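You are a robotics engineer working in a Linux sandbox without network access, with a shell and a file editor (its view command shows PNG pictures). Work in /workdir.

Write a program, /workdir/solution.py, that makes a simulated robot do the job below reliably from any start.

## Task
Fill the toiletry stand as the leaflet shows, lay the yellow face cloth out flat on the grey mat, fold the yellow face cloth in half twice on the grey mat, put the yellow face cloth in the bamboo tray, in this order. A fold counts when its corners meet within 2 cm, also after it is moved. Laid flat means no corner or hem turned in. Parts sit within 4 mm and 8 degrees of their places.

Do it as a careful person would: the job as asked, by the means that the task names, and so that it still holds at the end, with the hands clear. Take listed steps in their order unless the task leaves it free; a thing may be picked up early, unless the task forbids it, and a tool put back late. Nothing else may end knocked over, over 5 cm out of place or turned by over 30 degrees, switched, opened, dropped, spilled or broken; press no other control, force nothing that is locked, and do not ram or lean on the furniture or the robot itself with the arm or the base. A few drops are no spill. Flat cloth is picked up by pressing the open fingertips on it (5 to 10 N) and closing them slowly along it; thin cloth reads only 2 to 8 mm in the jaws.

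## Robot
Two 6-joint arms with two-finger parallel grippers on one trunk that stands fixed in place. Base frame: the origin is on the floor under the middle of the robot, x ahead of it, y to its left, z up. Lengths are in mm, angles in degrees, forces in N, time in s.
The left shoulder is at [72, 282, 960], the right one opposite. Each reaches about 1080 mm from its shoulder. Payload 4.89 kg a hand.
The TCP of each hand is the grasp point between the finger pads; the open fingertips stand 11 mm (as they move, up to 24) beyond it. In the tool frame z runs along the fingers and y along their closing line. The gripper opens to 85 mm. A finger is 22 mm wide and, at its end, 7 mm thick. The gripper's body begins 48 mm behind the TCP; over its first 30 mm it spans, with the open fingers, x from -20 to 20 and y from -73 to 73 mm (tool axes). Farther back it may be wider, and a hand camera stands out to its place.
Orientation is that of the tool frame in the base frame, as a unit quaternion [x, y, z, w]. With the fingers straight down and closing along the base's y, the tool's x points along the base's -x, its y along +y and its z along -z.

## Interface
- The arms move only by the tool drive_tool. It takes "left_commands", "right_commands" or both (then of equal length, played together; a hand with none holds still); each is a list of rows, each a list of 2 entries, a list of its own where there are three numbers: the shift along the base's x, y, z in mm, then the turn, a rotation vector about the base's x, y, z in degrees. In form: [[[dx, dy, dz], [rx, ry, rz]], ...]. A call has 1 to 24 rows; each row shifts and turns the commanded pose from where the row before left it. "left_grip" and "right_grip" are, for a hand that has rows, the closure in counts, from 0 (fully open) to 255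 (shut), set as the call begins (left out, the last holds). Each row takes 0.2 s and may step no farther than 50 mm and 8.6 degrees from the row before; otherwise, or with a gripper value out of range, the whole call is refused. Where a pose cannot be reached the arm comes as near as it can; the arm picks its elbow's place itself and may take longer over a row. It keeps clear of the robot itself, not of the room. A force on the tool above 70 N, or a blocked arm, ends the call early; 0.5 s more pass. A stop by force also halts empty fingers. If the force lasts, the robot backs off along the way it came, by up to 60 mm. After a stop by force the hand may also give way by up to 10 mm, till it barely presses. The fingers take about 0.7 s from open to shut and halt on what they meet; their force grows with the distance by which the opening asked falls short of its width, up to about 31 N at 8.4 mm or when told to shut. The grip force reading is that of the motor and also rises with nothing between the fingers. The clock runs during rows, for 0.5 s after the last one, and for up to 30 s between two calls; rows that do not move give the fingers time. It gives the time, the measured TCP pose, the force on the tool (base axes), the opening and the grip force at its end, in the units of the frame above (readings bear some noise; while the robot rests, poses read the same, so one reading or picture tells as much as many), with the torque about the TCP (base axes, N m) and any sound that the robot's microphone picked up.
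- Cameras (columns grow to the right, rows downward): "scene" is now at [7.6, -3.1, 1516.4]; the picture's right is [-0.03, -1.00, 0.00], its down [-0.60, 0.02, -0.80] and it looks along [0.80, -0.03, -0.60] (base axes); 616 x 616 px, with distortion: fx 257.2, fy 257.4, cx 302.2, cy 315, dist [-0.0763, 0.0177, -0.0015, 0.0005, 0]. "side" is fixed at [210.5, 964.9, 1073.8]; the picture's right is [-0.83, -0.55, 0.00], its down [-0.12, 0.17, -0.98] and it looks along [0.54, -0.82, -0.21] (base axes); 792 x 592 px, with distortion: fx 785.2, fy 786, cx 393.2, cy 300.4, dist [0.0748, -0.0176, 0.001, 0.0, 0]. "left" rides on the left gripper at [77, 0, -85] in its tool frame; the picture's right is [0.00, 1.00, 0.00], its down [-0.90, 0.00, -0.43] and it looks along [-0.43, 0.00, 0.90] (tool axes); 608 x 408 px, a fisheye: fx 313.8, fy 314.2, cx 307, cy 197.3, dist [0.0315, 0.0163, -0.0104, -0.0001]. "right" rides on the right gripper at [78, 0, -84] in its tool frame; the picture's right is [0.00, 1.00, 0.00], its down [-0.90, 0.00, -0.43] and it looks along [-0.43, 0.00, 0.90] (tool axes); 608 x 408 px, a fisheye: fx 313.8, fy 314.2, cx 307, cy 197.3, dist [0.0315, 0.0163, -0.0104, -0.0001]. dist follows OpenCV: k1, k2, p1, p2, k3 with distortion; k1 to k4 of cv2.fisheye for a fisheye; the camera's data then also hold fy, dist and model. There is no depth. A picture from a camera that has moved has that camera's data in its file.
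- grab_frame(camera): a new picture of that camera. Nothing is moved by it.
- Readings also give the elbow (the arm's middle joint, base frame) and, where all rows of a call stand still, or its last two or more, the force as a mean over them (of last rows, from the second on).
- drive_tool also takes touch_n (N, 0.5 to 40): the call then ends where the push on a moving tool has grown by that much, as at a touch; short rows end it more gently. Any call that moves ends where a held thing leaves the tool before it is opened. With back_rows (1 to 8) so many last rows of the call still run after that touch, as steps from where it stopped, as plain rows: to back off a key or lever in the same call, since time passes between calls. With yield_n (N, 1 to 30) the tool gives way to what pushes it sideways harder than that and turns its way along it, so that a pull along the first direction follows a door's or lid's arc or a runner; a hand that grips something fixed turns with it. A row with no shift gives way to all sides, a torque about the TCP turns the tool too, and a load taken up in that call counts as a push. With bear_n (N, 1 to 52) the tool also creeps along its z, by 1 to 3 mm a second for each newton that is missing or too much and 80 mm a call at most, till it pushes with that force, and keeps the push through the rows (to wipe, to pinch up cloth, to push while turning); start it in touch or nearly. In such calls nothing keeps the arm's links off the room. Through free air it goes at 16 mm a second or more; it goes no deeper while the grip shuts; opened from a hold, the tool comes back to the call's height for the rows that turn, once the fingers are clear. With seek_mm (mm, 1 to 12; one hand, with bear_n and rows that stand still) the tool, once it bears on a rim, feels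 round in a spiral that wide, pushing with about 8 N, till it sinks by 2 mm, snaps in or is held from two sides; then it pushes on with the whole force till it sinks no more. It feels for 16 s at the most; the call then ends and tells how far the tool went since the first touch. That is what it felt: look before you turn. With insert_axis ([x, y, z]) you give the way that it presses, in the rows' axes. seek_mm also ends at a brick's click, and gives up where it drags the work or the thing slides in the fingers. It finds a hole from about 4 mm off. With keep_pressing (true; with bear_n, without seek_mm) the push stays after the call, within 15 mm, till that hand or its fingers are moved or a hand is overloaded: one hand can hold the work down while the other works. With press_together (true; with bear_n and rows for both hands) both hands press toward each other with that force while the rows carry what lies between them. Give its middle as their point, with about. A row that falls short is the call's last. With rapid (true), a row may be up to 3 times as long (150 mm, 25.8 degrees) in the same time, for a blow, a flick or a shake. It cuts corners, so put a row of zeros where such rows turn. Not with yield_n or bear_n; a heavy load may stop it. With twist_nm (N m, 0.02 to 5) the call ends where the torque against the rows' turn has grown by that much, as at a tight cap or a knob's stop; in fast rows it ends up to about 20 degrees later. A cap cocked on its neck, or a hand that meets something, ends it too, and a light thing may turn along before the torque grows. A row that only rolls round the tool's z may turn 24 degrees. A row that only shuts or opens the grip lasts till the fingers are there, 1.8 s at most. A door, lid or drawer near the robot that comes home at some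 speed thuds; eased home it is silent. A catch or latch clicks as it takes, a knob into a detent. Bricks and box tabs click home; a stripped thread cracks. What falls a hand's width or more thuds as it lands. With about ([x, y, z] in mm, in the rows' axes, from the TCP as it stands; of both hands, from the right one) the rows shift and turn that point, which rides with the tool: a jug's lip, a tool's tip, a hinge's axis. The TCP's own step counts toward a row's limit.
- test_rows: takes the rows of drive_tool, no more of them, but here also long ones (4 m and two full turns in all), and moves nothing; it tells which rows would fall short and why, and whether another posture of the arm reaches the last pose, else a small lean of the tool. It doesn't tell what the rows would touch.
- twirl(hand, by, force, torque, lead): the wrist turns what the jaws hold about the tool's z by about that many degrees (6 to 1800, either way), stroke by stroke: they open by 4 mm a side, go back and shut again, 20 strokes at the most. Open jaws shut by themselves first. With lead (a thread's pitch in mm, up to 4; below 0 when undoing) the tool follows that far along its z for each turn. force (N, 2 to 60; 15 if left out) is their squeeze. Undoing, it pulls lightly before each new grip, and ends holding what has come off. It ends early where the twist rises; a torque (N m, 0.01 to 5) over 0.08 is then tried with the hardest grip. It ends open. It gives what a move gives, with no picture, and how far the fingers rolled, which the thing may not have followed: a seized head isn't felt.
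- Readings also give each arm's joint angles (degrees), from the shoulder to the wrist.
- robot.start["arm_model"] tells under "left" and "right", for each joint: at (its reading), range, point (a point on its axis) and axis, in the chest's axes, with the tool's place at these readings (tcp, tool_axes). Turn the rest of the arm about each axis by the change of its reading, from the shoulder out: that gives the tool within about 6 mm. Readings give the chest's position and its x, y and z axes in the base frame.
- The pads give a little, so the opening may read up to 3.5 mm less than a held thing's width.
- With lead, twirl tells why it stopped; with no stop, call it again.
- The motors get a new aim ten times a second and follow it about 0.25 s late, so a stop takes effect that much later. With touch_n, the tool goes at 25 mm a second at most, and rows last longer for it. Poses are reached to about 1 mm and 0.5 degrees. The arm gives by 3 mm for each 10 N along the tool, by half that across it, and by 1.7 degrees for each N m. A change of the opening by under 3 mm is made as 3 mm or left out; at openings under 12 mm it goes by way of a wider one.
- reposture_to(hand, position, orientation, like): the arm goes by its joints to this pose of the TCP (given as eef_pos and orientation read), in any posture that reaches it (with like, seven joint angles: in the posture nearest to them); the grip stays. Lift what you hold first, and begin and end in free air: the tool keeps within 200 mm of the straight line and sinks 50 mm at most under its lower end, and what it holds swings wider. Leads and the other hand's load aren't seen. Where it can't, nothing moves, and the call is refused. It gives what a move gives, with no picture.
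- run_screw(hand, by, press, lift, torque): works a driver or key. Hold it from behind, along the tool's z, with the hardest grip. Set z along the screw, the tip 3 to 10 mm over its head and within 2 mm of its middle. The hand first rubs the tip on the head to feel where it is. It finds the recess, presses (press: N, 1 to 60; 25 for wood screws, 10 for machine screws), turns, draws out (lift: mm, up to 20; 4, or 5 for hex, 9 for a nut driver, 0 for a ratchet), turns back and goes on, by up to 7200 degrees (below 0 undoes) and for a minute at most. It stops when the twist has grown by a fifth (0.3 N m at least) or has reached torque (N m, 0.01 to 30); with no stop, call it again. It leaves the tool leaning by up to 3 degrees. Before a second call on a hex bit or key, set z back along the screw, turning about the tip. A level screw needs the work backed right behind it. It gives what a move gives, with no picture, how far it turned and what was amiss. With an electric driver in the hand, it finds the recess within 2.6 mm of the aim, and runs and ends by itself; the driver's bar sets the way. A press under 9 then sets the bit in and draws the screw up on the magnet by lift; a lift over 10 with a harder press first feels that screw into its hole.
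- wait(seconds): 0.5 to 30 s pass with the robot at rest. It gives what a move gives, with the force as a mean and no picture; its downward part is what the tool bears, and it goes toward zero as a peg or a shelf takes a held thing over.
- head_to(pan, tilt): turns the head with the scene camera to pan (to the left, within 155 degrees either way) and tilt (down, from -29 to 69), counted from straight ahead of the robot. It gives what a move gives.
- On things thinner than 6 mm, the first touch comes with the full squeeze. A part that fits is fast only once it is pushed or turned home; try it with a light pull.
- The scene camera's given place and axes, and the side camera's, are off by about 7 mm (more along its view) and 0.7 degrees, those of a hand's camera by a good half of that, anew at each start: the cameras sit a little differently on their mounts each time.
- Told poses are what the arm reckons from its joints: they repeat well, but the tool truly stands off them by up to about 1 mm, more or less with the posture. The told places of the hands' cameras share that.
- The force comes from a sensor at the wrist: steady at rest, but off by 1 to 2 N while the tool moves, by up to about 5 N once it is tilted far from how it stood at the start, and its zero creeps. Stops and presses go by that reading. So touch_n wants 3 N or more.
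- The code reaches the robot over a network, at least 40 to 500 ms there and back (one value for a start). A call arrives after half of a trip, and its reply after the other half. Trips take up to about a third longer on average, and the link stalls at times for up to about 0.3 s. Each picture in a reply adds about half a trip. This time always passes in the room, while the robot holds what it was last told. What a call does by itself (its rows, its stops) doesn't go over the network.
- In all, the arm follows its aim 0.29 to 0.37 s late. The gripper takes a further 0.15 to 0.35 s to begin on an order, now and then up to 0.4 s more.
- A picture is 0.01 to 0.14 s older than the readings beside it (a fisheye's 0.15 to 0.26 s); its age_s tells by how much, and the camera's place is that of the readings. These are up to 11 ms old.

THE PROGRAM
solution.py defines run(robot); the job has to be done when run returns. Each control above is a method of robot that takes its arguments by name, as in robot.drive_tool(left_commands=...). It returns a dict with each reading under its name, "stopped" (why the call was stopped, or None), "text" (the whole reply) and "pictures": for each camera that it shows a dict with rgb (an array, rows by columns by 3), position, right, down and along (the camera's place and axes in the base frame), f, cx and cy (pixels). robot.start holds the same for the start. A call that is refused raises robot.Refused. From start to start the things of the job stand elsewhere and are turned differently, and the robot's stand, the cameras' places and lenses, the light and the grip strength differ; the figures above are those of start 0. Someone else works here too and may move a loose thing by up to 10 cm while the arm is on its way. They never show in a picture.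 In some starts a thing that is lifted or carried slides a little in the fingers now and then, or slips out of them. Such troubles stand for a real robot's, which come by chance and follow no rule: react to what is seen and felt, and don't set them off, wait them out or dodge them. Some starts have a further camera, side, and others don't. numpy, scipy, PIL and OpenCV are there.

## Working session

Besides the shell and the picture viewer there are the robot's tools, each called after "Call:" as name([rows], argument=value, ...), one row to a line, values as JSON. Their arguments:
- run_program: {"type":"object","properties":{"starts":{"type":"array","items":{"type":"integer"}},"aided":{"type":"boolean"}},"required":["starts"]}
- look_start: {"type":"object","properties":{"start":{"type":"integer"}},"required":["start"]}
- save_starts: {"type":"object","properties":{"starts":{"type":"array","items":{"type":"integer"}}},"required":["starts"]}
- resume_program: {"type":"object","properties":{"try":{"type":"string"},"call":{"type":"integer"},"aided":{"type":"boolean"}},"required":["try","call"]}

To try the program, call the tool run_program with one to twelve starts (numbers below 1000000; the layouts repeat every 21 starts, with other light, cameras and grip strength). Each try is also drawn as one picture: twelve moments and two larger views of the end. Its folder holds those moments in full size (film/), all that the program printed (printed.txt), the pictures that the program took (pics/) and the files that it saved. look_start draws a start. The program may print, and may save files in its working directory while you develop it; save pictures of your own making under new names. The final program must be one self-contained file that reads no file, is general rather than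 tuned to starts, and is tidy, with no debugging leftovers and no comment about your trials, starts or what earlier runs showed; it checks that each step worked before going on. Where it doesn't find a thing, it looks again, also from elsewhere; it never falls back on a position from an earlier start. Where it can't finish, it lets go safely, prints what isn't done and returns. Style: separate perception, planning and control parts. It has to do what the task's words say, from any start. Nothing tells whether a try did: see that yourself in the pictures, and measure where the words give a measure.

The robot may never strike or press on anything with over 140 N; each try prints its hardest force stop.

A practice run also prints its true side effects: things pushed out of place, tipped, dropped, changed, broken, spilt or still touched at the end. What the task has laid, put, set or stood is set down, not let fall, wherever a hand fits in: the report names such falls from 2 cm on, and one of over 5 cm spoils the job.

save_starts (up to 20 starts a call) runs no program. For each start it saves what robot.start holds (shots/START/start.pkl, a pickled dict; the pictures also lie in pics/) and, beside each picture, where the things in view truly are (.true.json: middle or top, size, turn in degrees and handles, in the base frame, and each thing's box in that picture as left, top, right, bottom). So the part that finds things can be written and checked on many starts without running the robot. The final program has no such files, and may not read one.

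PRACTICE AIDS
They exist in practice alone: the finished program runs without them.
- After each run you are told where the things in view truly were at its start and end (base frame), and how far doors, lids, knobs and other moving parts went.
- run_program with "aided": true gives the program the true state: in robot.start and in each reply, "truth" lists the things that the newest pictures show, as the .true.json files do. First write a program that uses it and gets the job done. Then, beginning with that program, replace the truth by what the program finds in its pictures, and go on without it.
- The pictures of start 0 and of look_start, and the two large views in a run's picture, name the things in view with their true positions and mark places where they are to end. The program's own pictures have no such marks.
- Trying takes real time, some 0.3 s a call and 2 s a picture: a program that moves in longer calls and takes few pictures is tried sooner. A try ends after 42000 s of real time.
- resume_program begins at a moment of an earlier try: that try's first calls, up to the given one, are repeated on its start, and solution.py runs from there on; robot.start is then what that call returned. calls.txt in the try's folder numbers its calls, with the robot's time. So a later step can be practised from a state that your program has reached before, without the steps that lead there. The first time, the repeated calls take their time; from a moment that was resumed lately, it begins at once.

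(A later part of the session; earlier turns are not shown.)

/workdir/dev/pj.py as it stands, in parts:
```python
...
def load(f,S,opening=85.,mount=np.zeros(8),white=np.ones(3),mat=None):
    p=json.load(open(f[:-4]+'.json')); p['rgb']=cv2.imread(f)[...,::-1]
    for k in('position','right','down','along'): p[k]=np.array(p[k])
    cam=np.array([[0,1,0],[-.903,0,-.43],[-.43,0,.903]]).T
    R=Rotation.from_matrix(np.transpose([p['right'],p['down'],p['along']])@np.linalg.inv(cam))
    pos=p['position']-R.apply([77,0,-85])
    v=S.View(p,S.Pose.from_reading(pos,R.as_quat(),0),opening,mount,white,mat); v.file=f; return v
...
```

View /tmp/m.png

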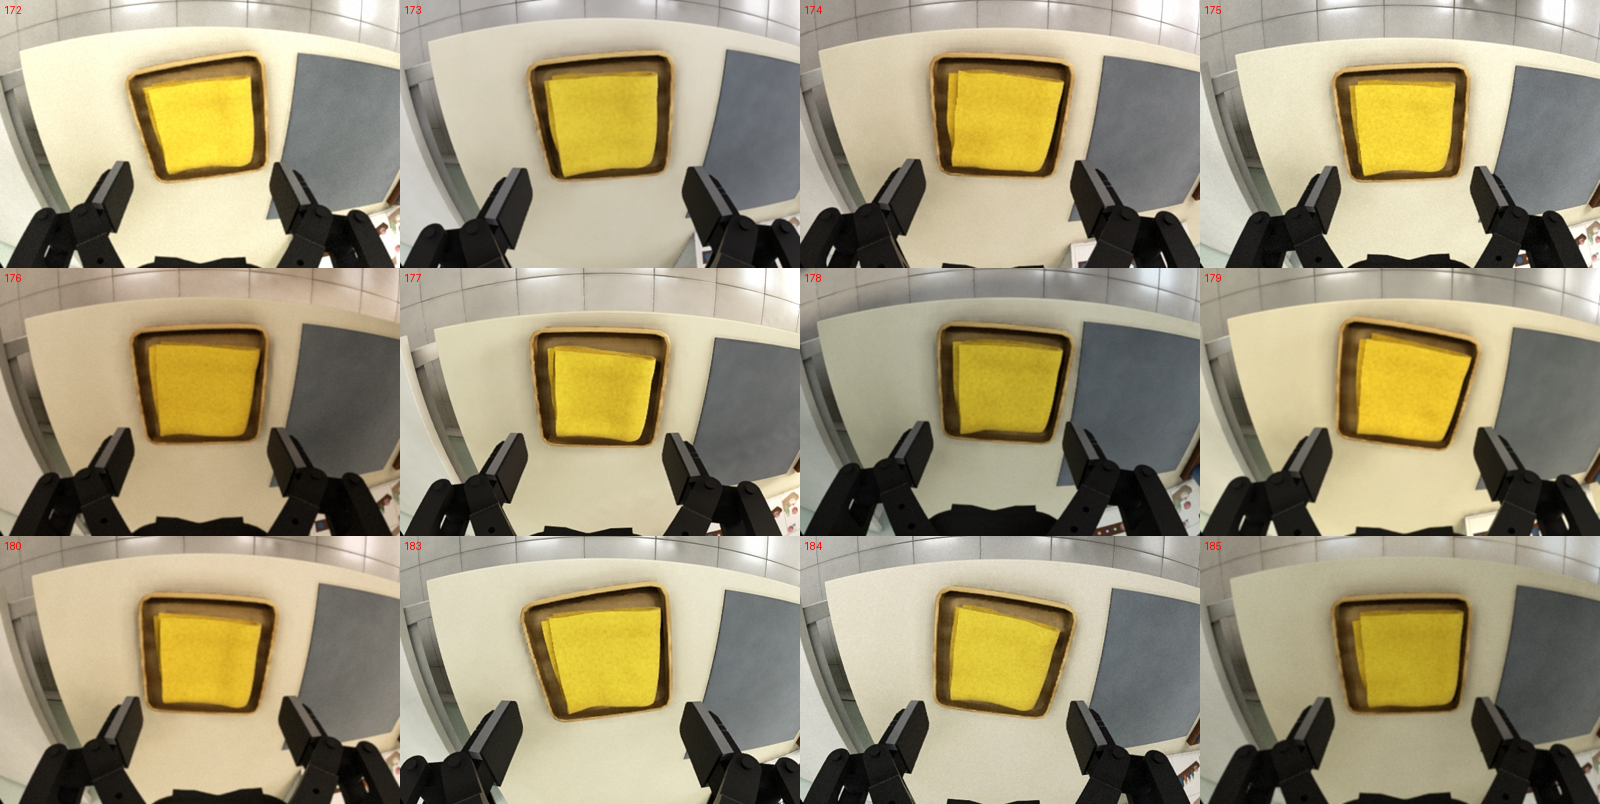

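View /workdir/runs/122_start178/film.png

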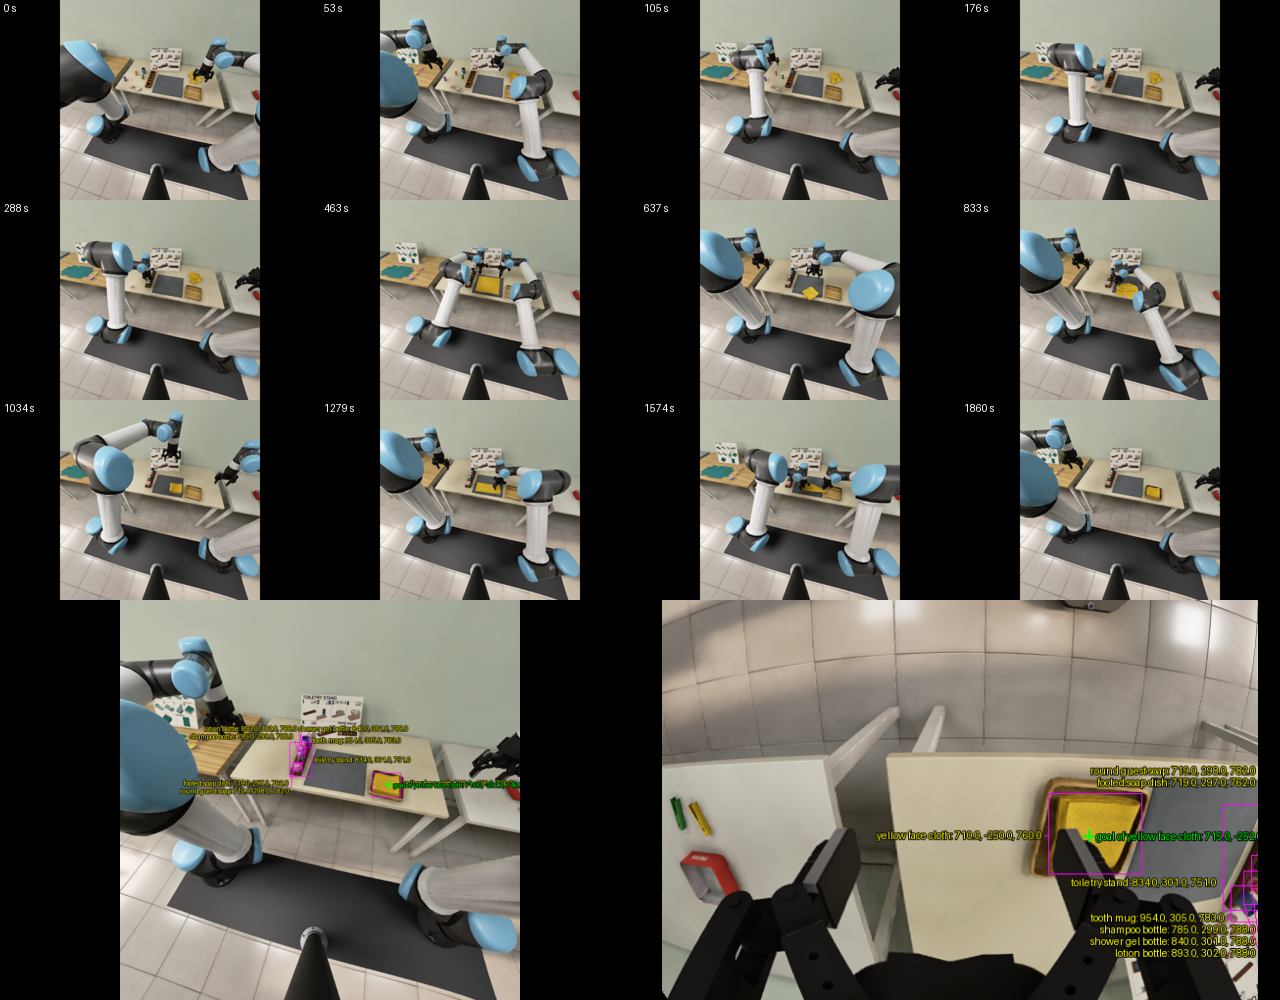

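```bash
cd /workdir/dev; cat tail_i.py | cut -c1-220; for r in 111 112 113 114 115 116; do d=$(ls -d /workdir/runs/${r}_* | head -1); grep -q "def gather" $d/solution.py && { echo RUN $r; grep "^R " /workdir/runs/${r}_*/log.txt | cut -c24-26,37- | cut -c1-90 | grep -v "flat\|half" | head -70; }; done
```

```text
import os
START=int(os.getcwd().split('start')[1]); ORDER=None
def truth(): return np.array(spy.CUR.truth['yellow face cloth']['own_corners'])
def report(tag,yaw=0):
    c=truth()[ORDER]; d=c-c[0]; d[:,:2]=d[:,:2]@heading(yaw+np.array([0,90])).T; D=c[:,None]-c[None]
    print('R %-7s xy %2.0f 3d %2.0f'%(tag,norm(D[...,:2],axis=2).max(),norm(D,axis=2).max()),d[1:].round().astype(int).tolist(),'z0',int(c[0,2]),'top',int(spy.CUR.truth['yellow face cloth']['top_z']))
_st=ClothJob.stretch
ClothJob.stretch=lambda self,manner:_st(self,'over' if manner=='away' else manner)
_gv=ClothJob.give_up_hold
def gv(self):
    if len(self.holding(HANDS))==2 and all(tips_of(self.arms.pose(h))[2]<self.mat.z+20 for h in HANDS): self.release(HANDS,25)
    else: _gv(self)
ClothJob.give_up_hold=gv
def gather(j,mode,close,pull,force=3,o=40):
    a=j.arms; yaw=j.tray.yaw; top=truth()[ORDER][3]
    way=heading(yaw+(90 if mode=='y' else 45)); at=top[:2]+(20*heading(yaw)+28.5*way if mode=='y' else 31.5*way)
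    pose=tips_at('right',at,j.tray.z,bearing(way)-90)
    a.travel({'right':pose.up(30)},j.safe_height,o)
    a.go('right',pose.up(-4),step=4,touch_n=3); a.bear(['right'],force)
    ops=np.linspace(o,close,4); adv=at_height(way*(o-close)/6,0)
    j.rub(['right'],ops[1:],adv,force); j.rub(['right'],ops[-2::-1],-adv-at_height(way*pull/3,0),force)
    a.go('right',a.pose('right').up(50),step=10,settle=2)
    report(' g%s%d/%d'%(mode,close,pull),yaw)
def run(robot):
    global ORDER
    place = Workplace(Arms(robot)); K=spy.CUR.truth
    t=K['toiletry stand']; st=Rect(np.array(t['centre'][:2]),t['yaw']+90,STAND_SIZE,762.)
    self = ClothJob(place, [], st); self.locate_tray(); folds=0; m=self.mat; n=START
    while self.arms.state['t']<680:
        cloth = self.locate_cloth(layers=2 ** folds)
        if folds == 2 and judge_folded(cloth, 2, 2):
            report('fold2')
            if self.arms.state['t']>400:
                ok=self.take_to_tray(cloth); report('tray%d'%ok,self.tray.yaw)
                if self.tray.outside_by(truth()).max()<0:
                    for _ in range(2): gather(self,*(('y',4,6),('d',4,6),('y',12,4),('d',12,4))[n%4])
                    self.lies_in_tray(np.array([-1.,-1.]))
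                break
            folds = 0
        elif folds and judge_folded(cloth, 2, 1):
            c=truth()[ORDER]; ok=self.is_folded_once(cloth)
            print('R half',ok,(c[1]-c[0]).astype(int).tolist(),(c[2]-c[3]).astype(int).tolist(),(c[:,2]-746).astype(int).tolist())
            folds = 1 + self.fold(cloth, plan_second_fold(cloth, self.around), 30)
        elif judge_flat(cloth, self.mat):
            c=truth(); f=c[:,:2]-c[:,:2].mean(0); ORDER=[int(np.argmax(f@s)) for s in ((-1,-1),(1,-1),(1,1),(-1,1))]
            print('R flat',ORDER,(c[ORDER,2]-746).astype(int).tolist(),spy.CUR.truth['yellow face cloth']['lies_open'],'t',int(self.arms.state['t']),'at',m.to_local(cloth.centre).round())
            self.shunned, self.stretchings = [], 0
            folds = int(self.fold(cloth, plan_first_fold(cloth, self.around), 25))
        elif self.arms.state['t']>560: break
        else:
            folds = 0
            self.spread(cloth)
    print('Done')
RUN 116
148 fold2   xy  9 3d 18 [[1, -9, 8], [6, -6, 14], [0, -3, 18]] z0 746 top 783
148 fold2   xy 12 3d 19 [[-1, 3, 6], [1, -8, 9], [1, 4, 19]] z0 746 top 786
148 tray0   xy 20 3d 22 [[0, -1, 6], [0, -8, 11], [-6, 11, 18]] z0 749 top 784
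148  gy4/6  xy 21 3d 27 [[0, -1, 6], [-5, 10, 11], [-11, 17, 18]] z0 749 top 783
148  gy4/6  xy 30 3d 34 [[0, 0, 6], [-7, 17, 11], [-15, 26, 16]] z0 749 top 784
149 fold2   xy 14 3d 20 [[0, -6, 6], [4, -13, 15], [1, 0, 19]] z0 746 top 774
149 fold2   xy 11 3d 19 [[4, -8, 4], [-1, -11, 9], [1, -4, 19]] z0 747 top 780
149 tray1   xy 11 3d 17 [[5, -9, 4], [-2, -9, 8], [0, 1, 17]] z0 751 top 780
149  gd4/6  xy 10 3d 16 [[5, -8, 3], [-2, -8, 8], [1, 1, 16]] z0 749 top 780
149  gd4/6  xy  9 3d 15 [[3, -8, 3], [-4, -8, 8], [0, 0, 15]] z0 749 top 781
150 fold2   xy 13 3d 20 [[3, -10, 8], [0, -13, 15], [1, -4, 20]] z0 746 top 780
151 fold2   xy  7 3d 22 [[2, -7, 7], [-1, -7, 13], [0, -1, 22]] z0 746 top 781
152 fold2   xy 12 3d 23 [[0, -7, 5], [-2, -11, 11], [5, -1, 22]] z0 746 top 778
152 fold2   xy  9 3d 17 [[2, -9, 6], [-3, -8, 11], [-3, -2, 17]] z0 747 top 779
152 tray1   xy 16 3d 19 [[4, -9, 7], [-4, -7, 11], [-5, 3, 17]] z0 749 top 780
152  gy4/6  xy 22 3d 24 [[5, -8, 7], [-4, -7, 11], [-9, 8, 16]] z0 749 top 784
152  gy4/6  xy 22 3d 24 [[5, -8, 7], [-3, -7, 11], [-9, 8, 17]] z0 749 top 784
153 fold2   xy 16 3d 28 [[2, -11, 5], [1, -14, 11], [11, -12, 23]] z0 746 top 780
153 fold2   xy 10 3d 18 [[1, -10, 6], [-5, -9, 11], [2, -6, 17]] z0 747 top 781
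153 tray1   xy 10 3d 16 [[1, -9, 6], [-6, -7, 9], [-3, 0, 16]] z0 749 top 782
153  gd4/6  xy 11 3d 17 [[2, -9, 5], [-4, -6, 9], [2, 2, 17]] z0 749 top 782
153  gd4/6  xy 11 3d 18 [[3, -7, 5], [-4, -5, 9], [3, 3, 17]] z0 749 top 781
154 fold2   xy 18 3d 22 [[-4, 2, 6], [7, -11, 16], [-3, 4, 21]] z0 746 top 781
154 fold2   xy 16 3d 21 [[2, -11, 4], [1, -16, 9], [3, -6, 20]] z0 746 top 785
154 tray1   xy 15 3d 19 [[7, -10, 5], [4, -14, 11], [3, -2, 19]] z0 749 top 786
154  gy12/4 xy 15 3d 18 [[7, -10, 5], [5, -12, 11], [3, 3, 17]] z0 749 top 786
154  gy12/4 xy 17 3d 19 [[8, -9, 5], [5, -12, 11], [0, 4, 17]] z0 749 top 786
155 fold2   xy 18 3d 20 [[2, -9, 5], [5, -17, 9], [6, -7, 16]] z0 746 top 783
155 fold2   xy 16 3d 19 [[1, -10, 5], [2, -16, 10], [7, -6, 17]] z0 746 top 783
155 tray1   xy 19 3d 21 [[4, -13, 5], [5, -18, 10], [8, -6, 18]] z0 749 top 782
155  gd12/4 xy 16 3d 19 [[4, -12, 5], [5, -15, 11], [9, -2, 17]] z0 749 top 782
155  gd12/4 xy 15 3d 19 [[4, -12, 5], [5, -14, 11], [8, -2, 17]] z0 749 top 783
156 fold2   xy 14 3d 17 [[5, 0, 5], [1, -8, 12], [-3, 5, 16]] z0 747 top 785
156 fold2   xy 16 3d 19 [[1, -6, 5], [5, -15, 9], [2, -3, 19]] z0 746 top 782
156 tray0   xy 17 3d 18 [[3, -6, 5], [3, -13, 11], [-3, 3, 18]] z0 750 top 782
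156  gy4/6  xy 24 3d 24 [[3, -7, 6], [3, -12, 12], [-6, 10, 16]] z0 749 top 783
156  gy4/6  xy 25 3d 25 [[3, -7, 6], [3, -11, 12], [-7, 12, 16]] z0 749 top 783
157 fold2   xy  9 3d 20 [[2, -6, 7], [-5, -8, 12], [1, -1, 20]] z0 746 top 781
158 fold2   xy 20 3d 24 [[-1, -6, 5], [3, -20, 6], [0, -4, 23]] z0 746 top 782
159 fold2   xy 11 3d 23 [[2, -8, 5], [1, -11, 12], [5, -2, 22]] z0 746 top 778
159 fold2   xy 12 3d 21 [[-1, -4, 6], [0, -10, 12], [1, 2, 21]] z0 746 top 777
159 tray1   xy 15 3d 20 [[1, -9, 6], [1, -14, 12], [-1, 1, 20]] z0 749 top 779
159  gd12/4 xy 17 3d 20 [[0, -9, 6], [1, -13, 12], [0, 4, 20]] z0 749 top 779
159  gd12/4 xy 18 3d 20 [[0, -8, 6], [1, -12, 12], [1, 6, 19]] z0 749 top 779
```

```bash
cd /workdir; cmp solution.py runs/122_start185/solution.py && echo "solution.py is the validated file"; grep -n "^import\|^from\|print(" solution.py; grep -n -i "truth\|debug\|todo\|trial\|pickle\|imwrite\|\bopen(" solution.py; sed -n '60,63p' runs/122_start172/calls.txt | cut -c1-260; for d in runs/122_*; do echo "$d left-the-tool: $(grep -c 'left the tool' $d/calls.txt)"; done; grep 'left the tool' runs/122_*/calls.txt | cut -c10-200 | head -20; cat dev/sl.py | head -20
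```

```text
solution.py is the validated file
6:from dataclasses import dataclass, replace
7:from functools import cached_property
8:from itertools import chain, combinations, product
10:import cv2
11:import numpy as np
12:from scipy.ndimage import gaussian_filter1d, map_coordinates, maximum_filter1d, minimum_filter1d
13:from scipy.optimize import least_squares
14:from scipy.spatial.transform import Rotation
2112:        print("Done: the stand is filled, and the folded cloth lies in the tray.")
2114:        print(f"Stopped: {reason}. Not done: {'; '.join(to_do)}.")
2118:        print(f"The hands are not withdrawn: {reason}")
60 132.1 s grab_frame
61 136.3 s drive_tool
62 138.6 s drive_tool
63 140.5 s drive_tool
runs/122_start172 left-the-tool: 0
runs/122_start173 left-the-tool: 0
runs/122_start174 left-the-tool: 0
runs/122_start175 left-the-tool: 0
runs/122_start176 left-the-tool: 0
runs/122_start177 left-the-tool: 0
runs/122_start178 left-the-tool: 0
runs/122_start179 left-the-tool: 0
runs/122_start180 left-the-tool: 0
runs/122_start183 left-the-tool: 0
runs/122_start184 left-the-tool: 0
runs/122_start185 left-the-tool: 0
"""slides of held parts, from what the hand camera saw"""
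import re,sys,glob,numpy as np
for r in sys.argv[1:]:
  for f in sorted(glob.glob(f'/workdir/runs/{r}_*/log.txt')):
    z=None; last=None; out=[]; n=0
    for l in open(f):
        m=re.match(r'\[(\d+)\] (\w+) t=(\d+) L\[\s*([\d.-]+)\s+([\d.-]+)\s+([\d.-]+)\s*\].*F\[([^\]]*)\] w([\d.]+)',l)
        if m:
            z=float(m[6]); call=m; 
            if m[2]=='take': last=None; n=0
            if 'held thing left' in l and m[2] in('move_and_watch','insert','put_back'): out.append(f'LOST[{m[1]}]{m[2]}#{n} t{m[3]}')
        m=re.search(r'find_in_hand Body\(([\w ]+), \[\s*([\d.-]+)\s+([\d.-]+)\s+([\d.-]+)',l)
        if m:
            d=z-float(m[4]); n+=1
            ref=last if last is not None else {'mug':46,'soap dish':43,'soap':30}.get(m[1],46)
            if abs(d-ref)>4: out.append(f'{m[1].split()[0]}[{call[1]}]#{n} t{call[3]} {d-ref:.0f}mm F{call[7].split()}'.replace("'",""))
            last=d
        if 'find_in_hand None' in l: out.append(f'unseen[{call[1]}]#{n+1} w{call[8]}')
    if out: print(f[14:-8],'; '.join(out))
```

```bash
cd /workdir/dev; python3 - <<'EOF'
from PIL import Image, ImageDraw
import glob,json
rows=[]
for d in sorted(glob.glob('/workdir/runs/122_*')):
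    fs=[f for f in sorted(glob.glob(d+'/pics/*_left.json')) if int(f.split('/')[-1][:3])>150]
    fs=[f[:-4]+'png' for f in fs if json.load(open(f))['position'][2]>1180]
    rows.append((d[-3:],fs[1:15]))
m=Image.new('RGB',(14*115,12*90))
for j,(n,fs) in enumerate(rows):
    for i,f in enumerate(fs):
        a=Image.open(f).crop((130,0,460,260)).resize((115,90)); ImageDraw.Draw(a).text((2,2),n,fill='red'); m.paste(a,(i*115,j*90))
m.save('/tmp/m.png')
EOF
```

```text
(no output)
```

View /tmp/m.png

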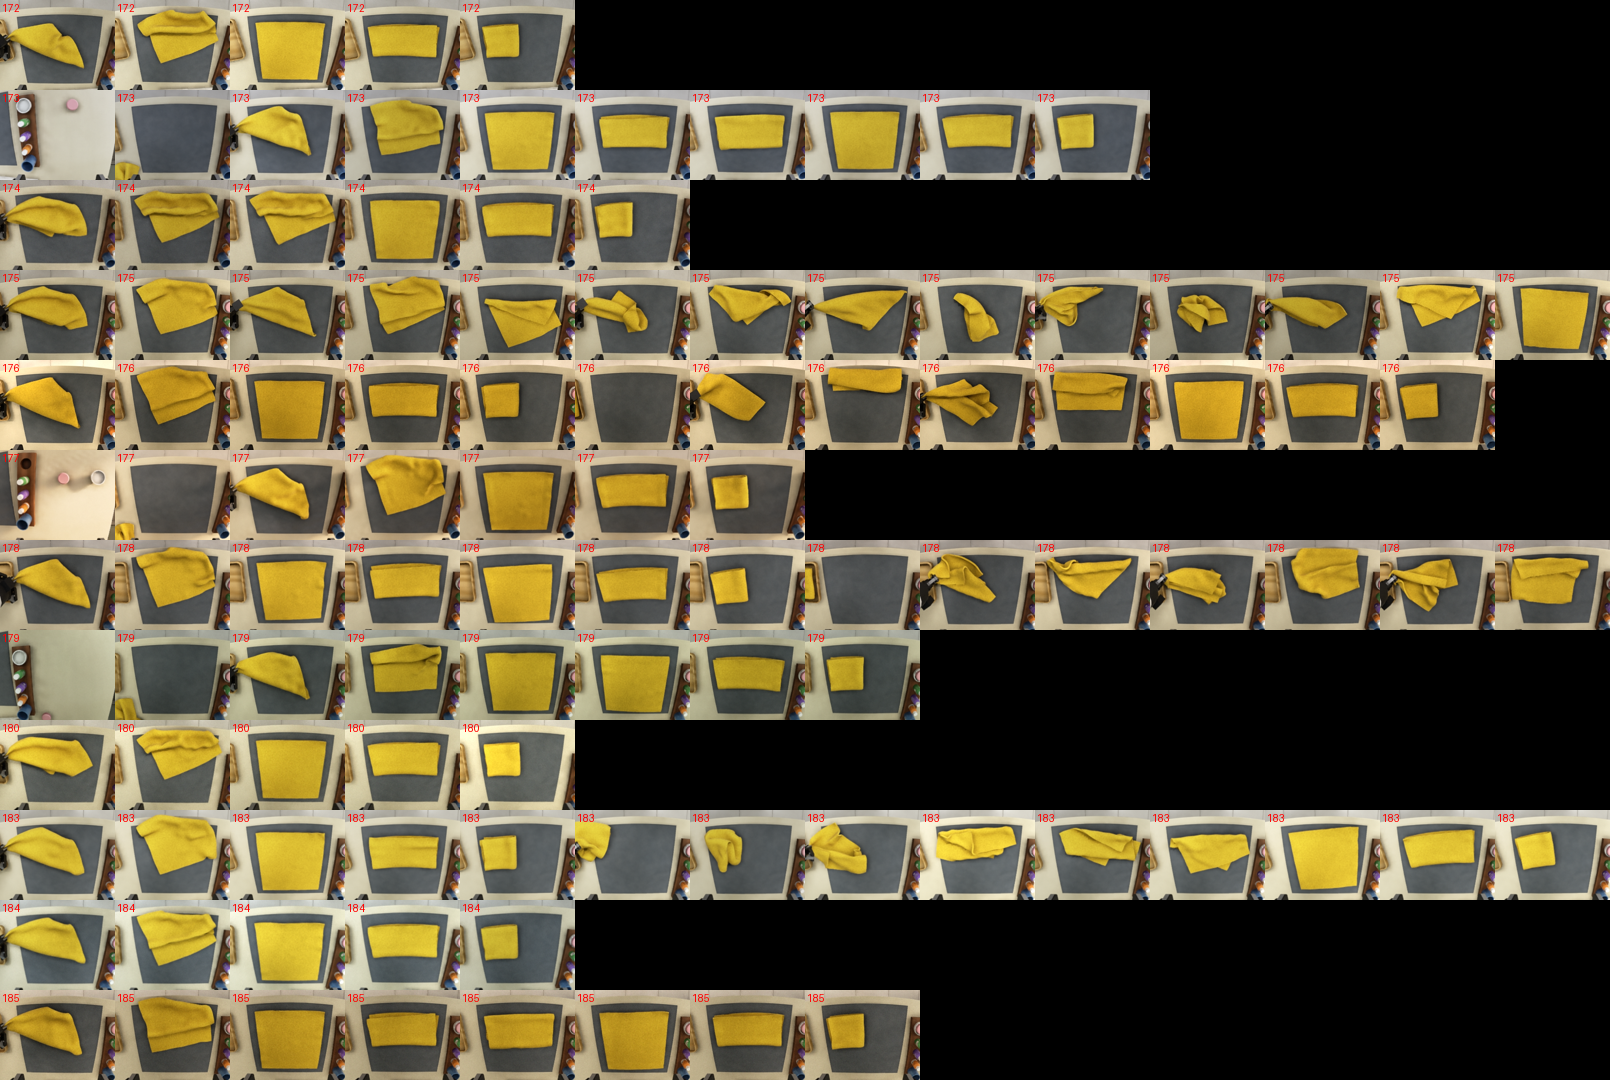

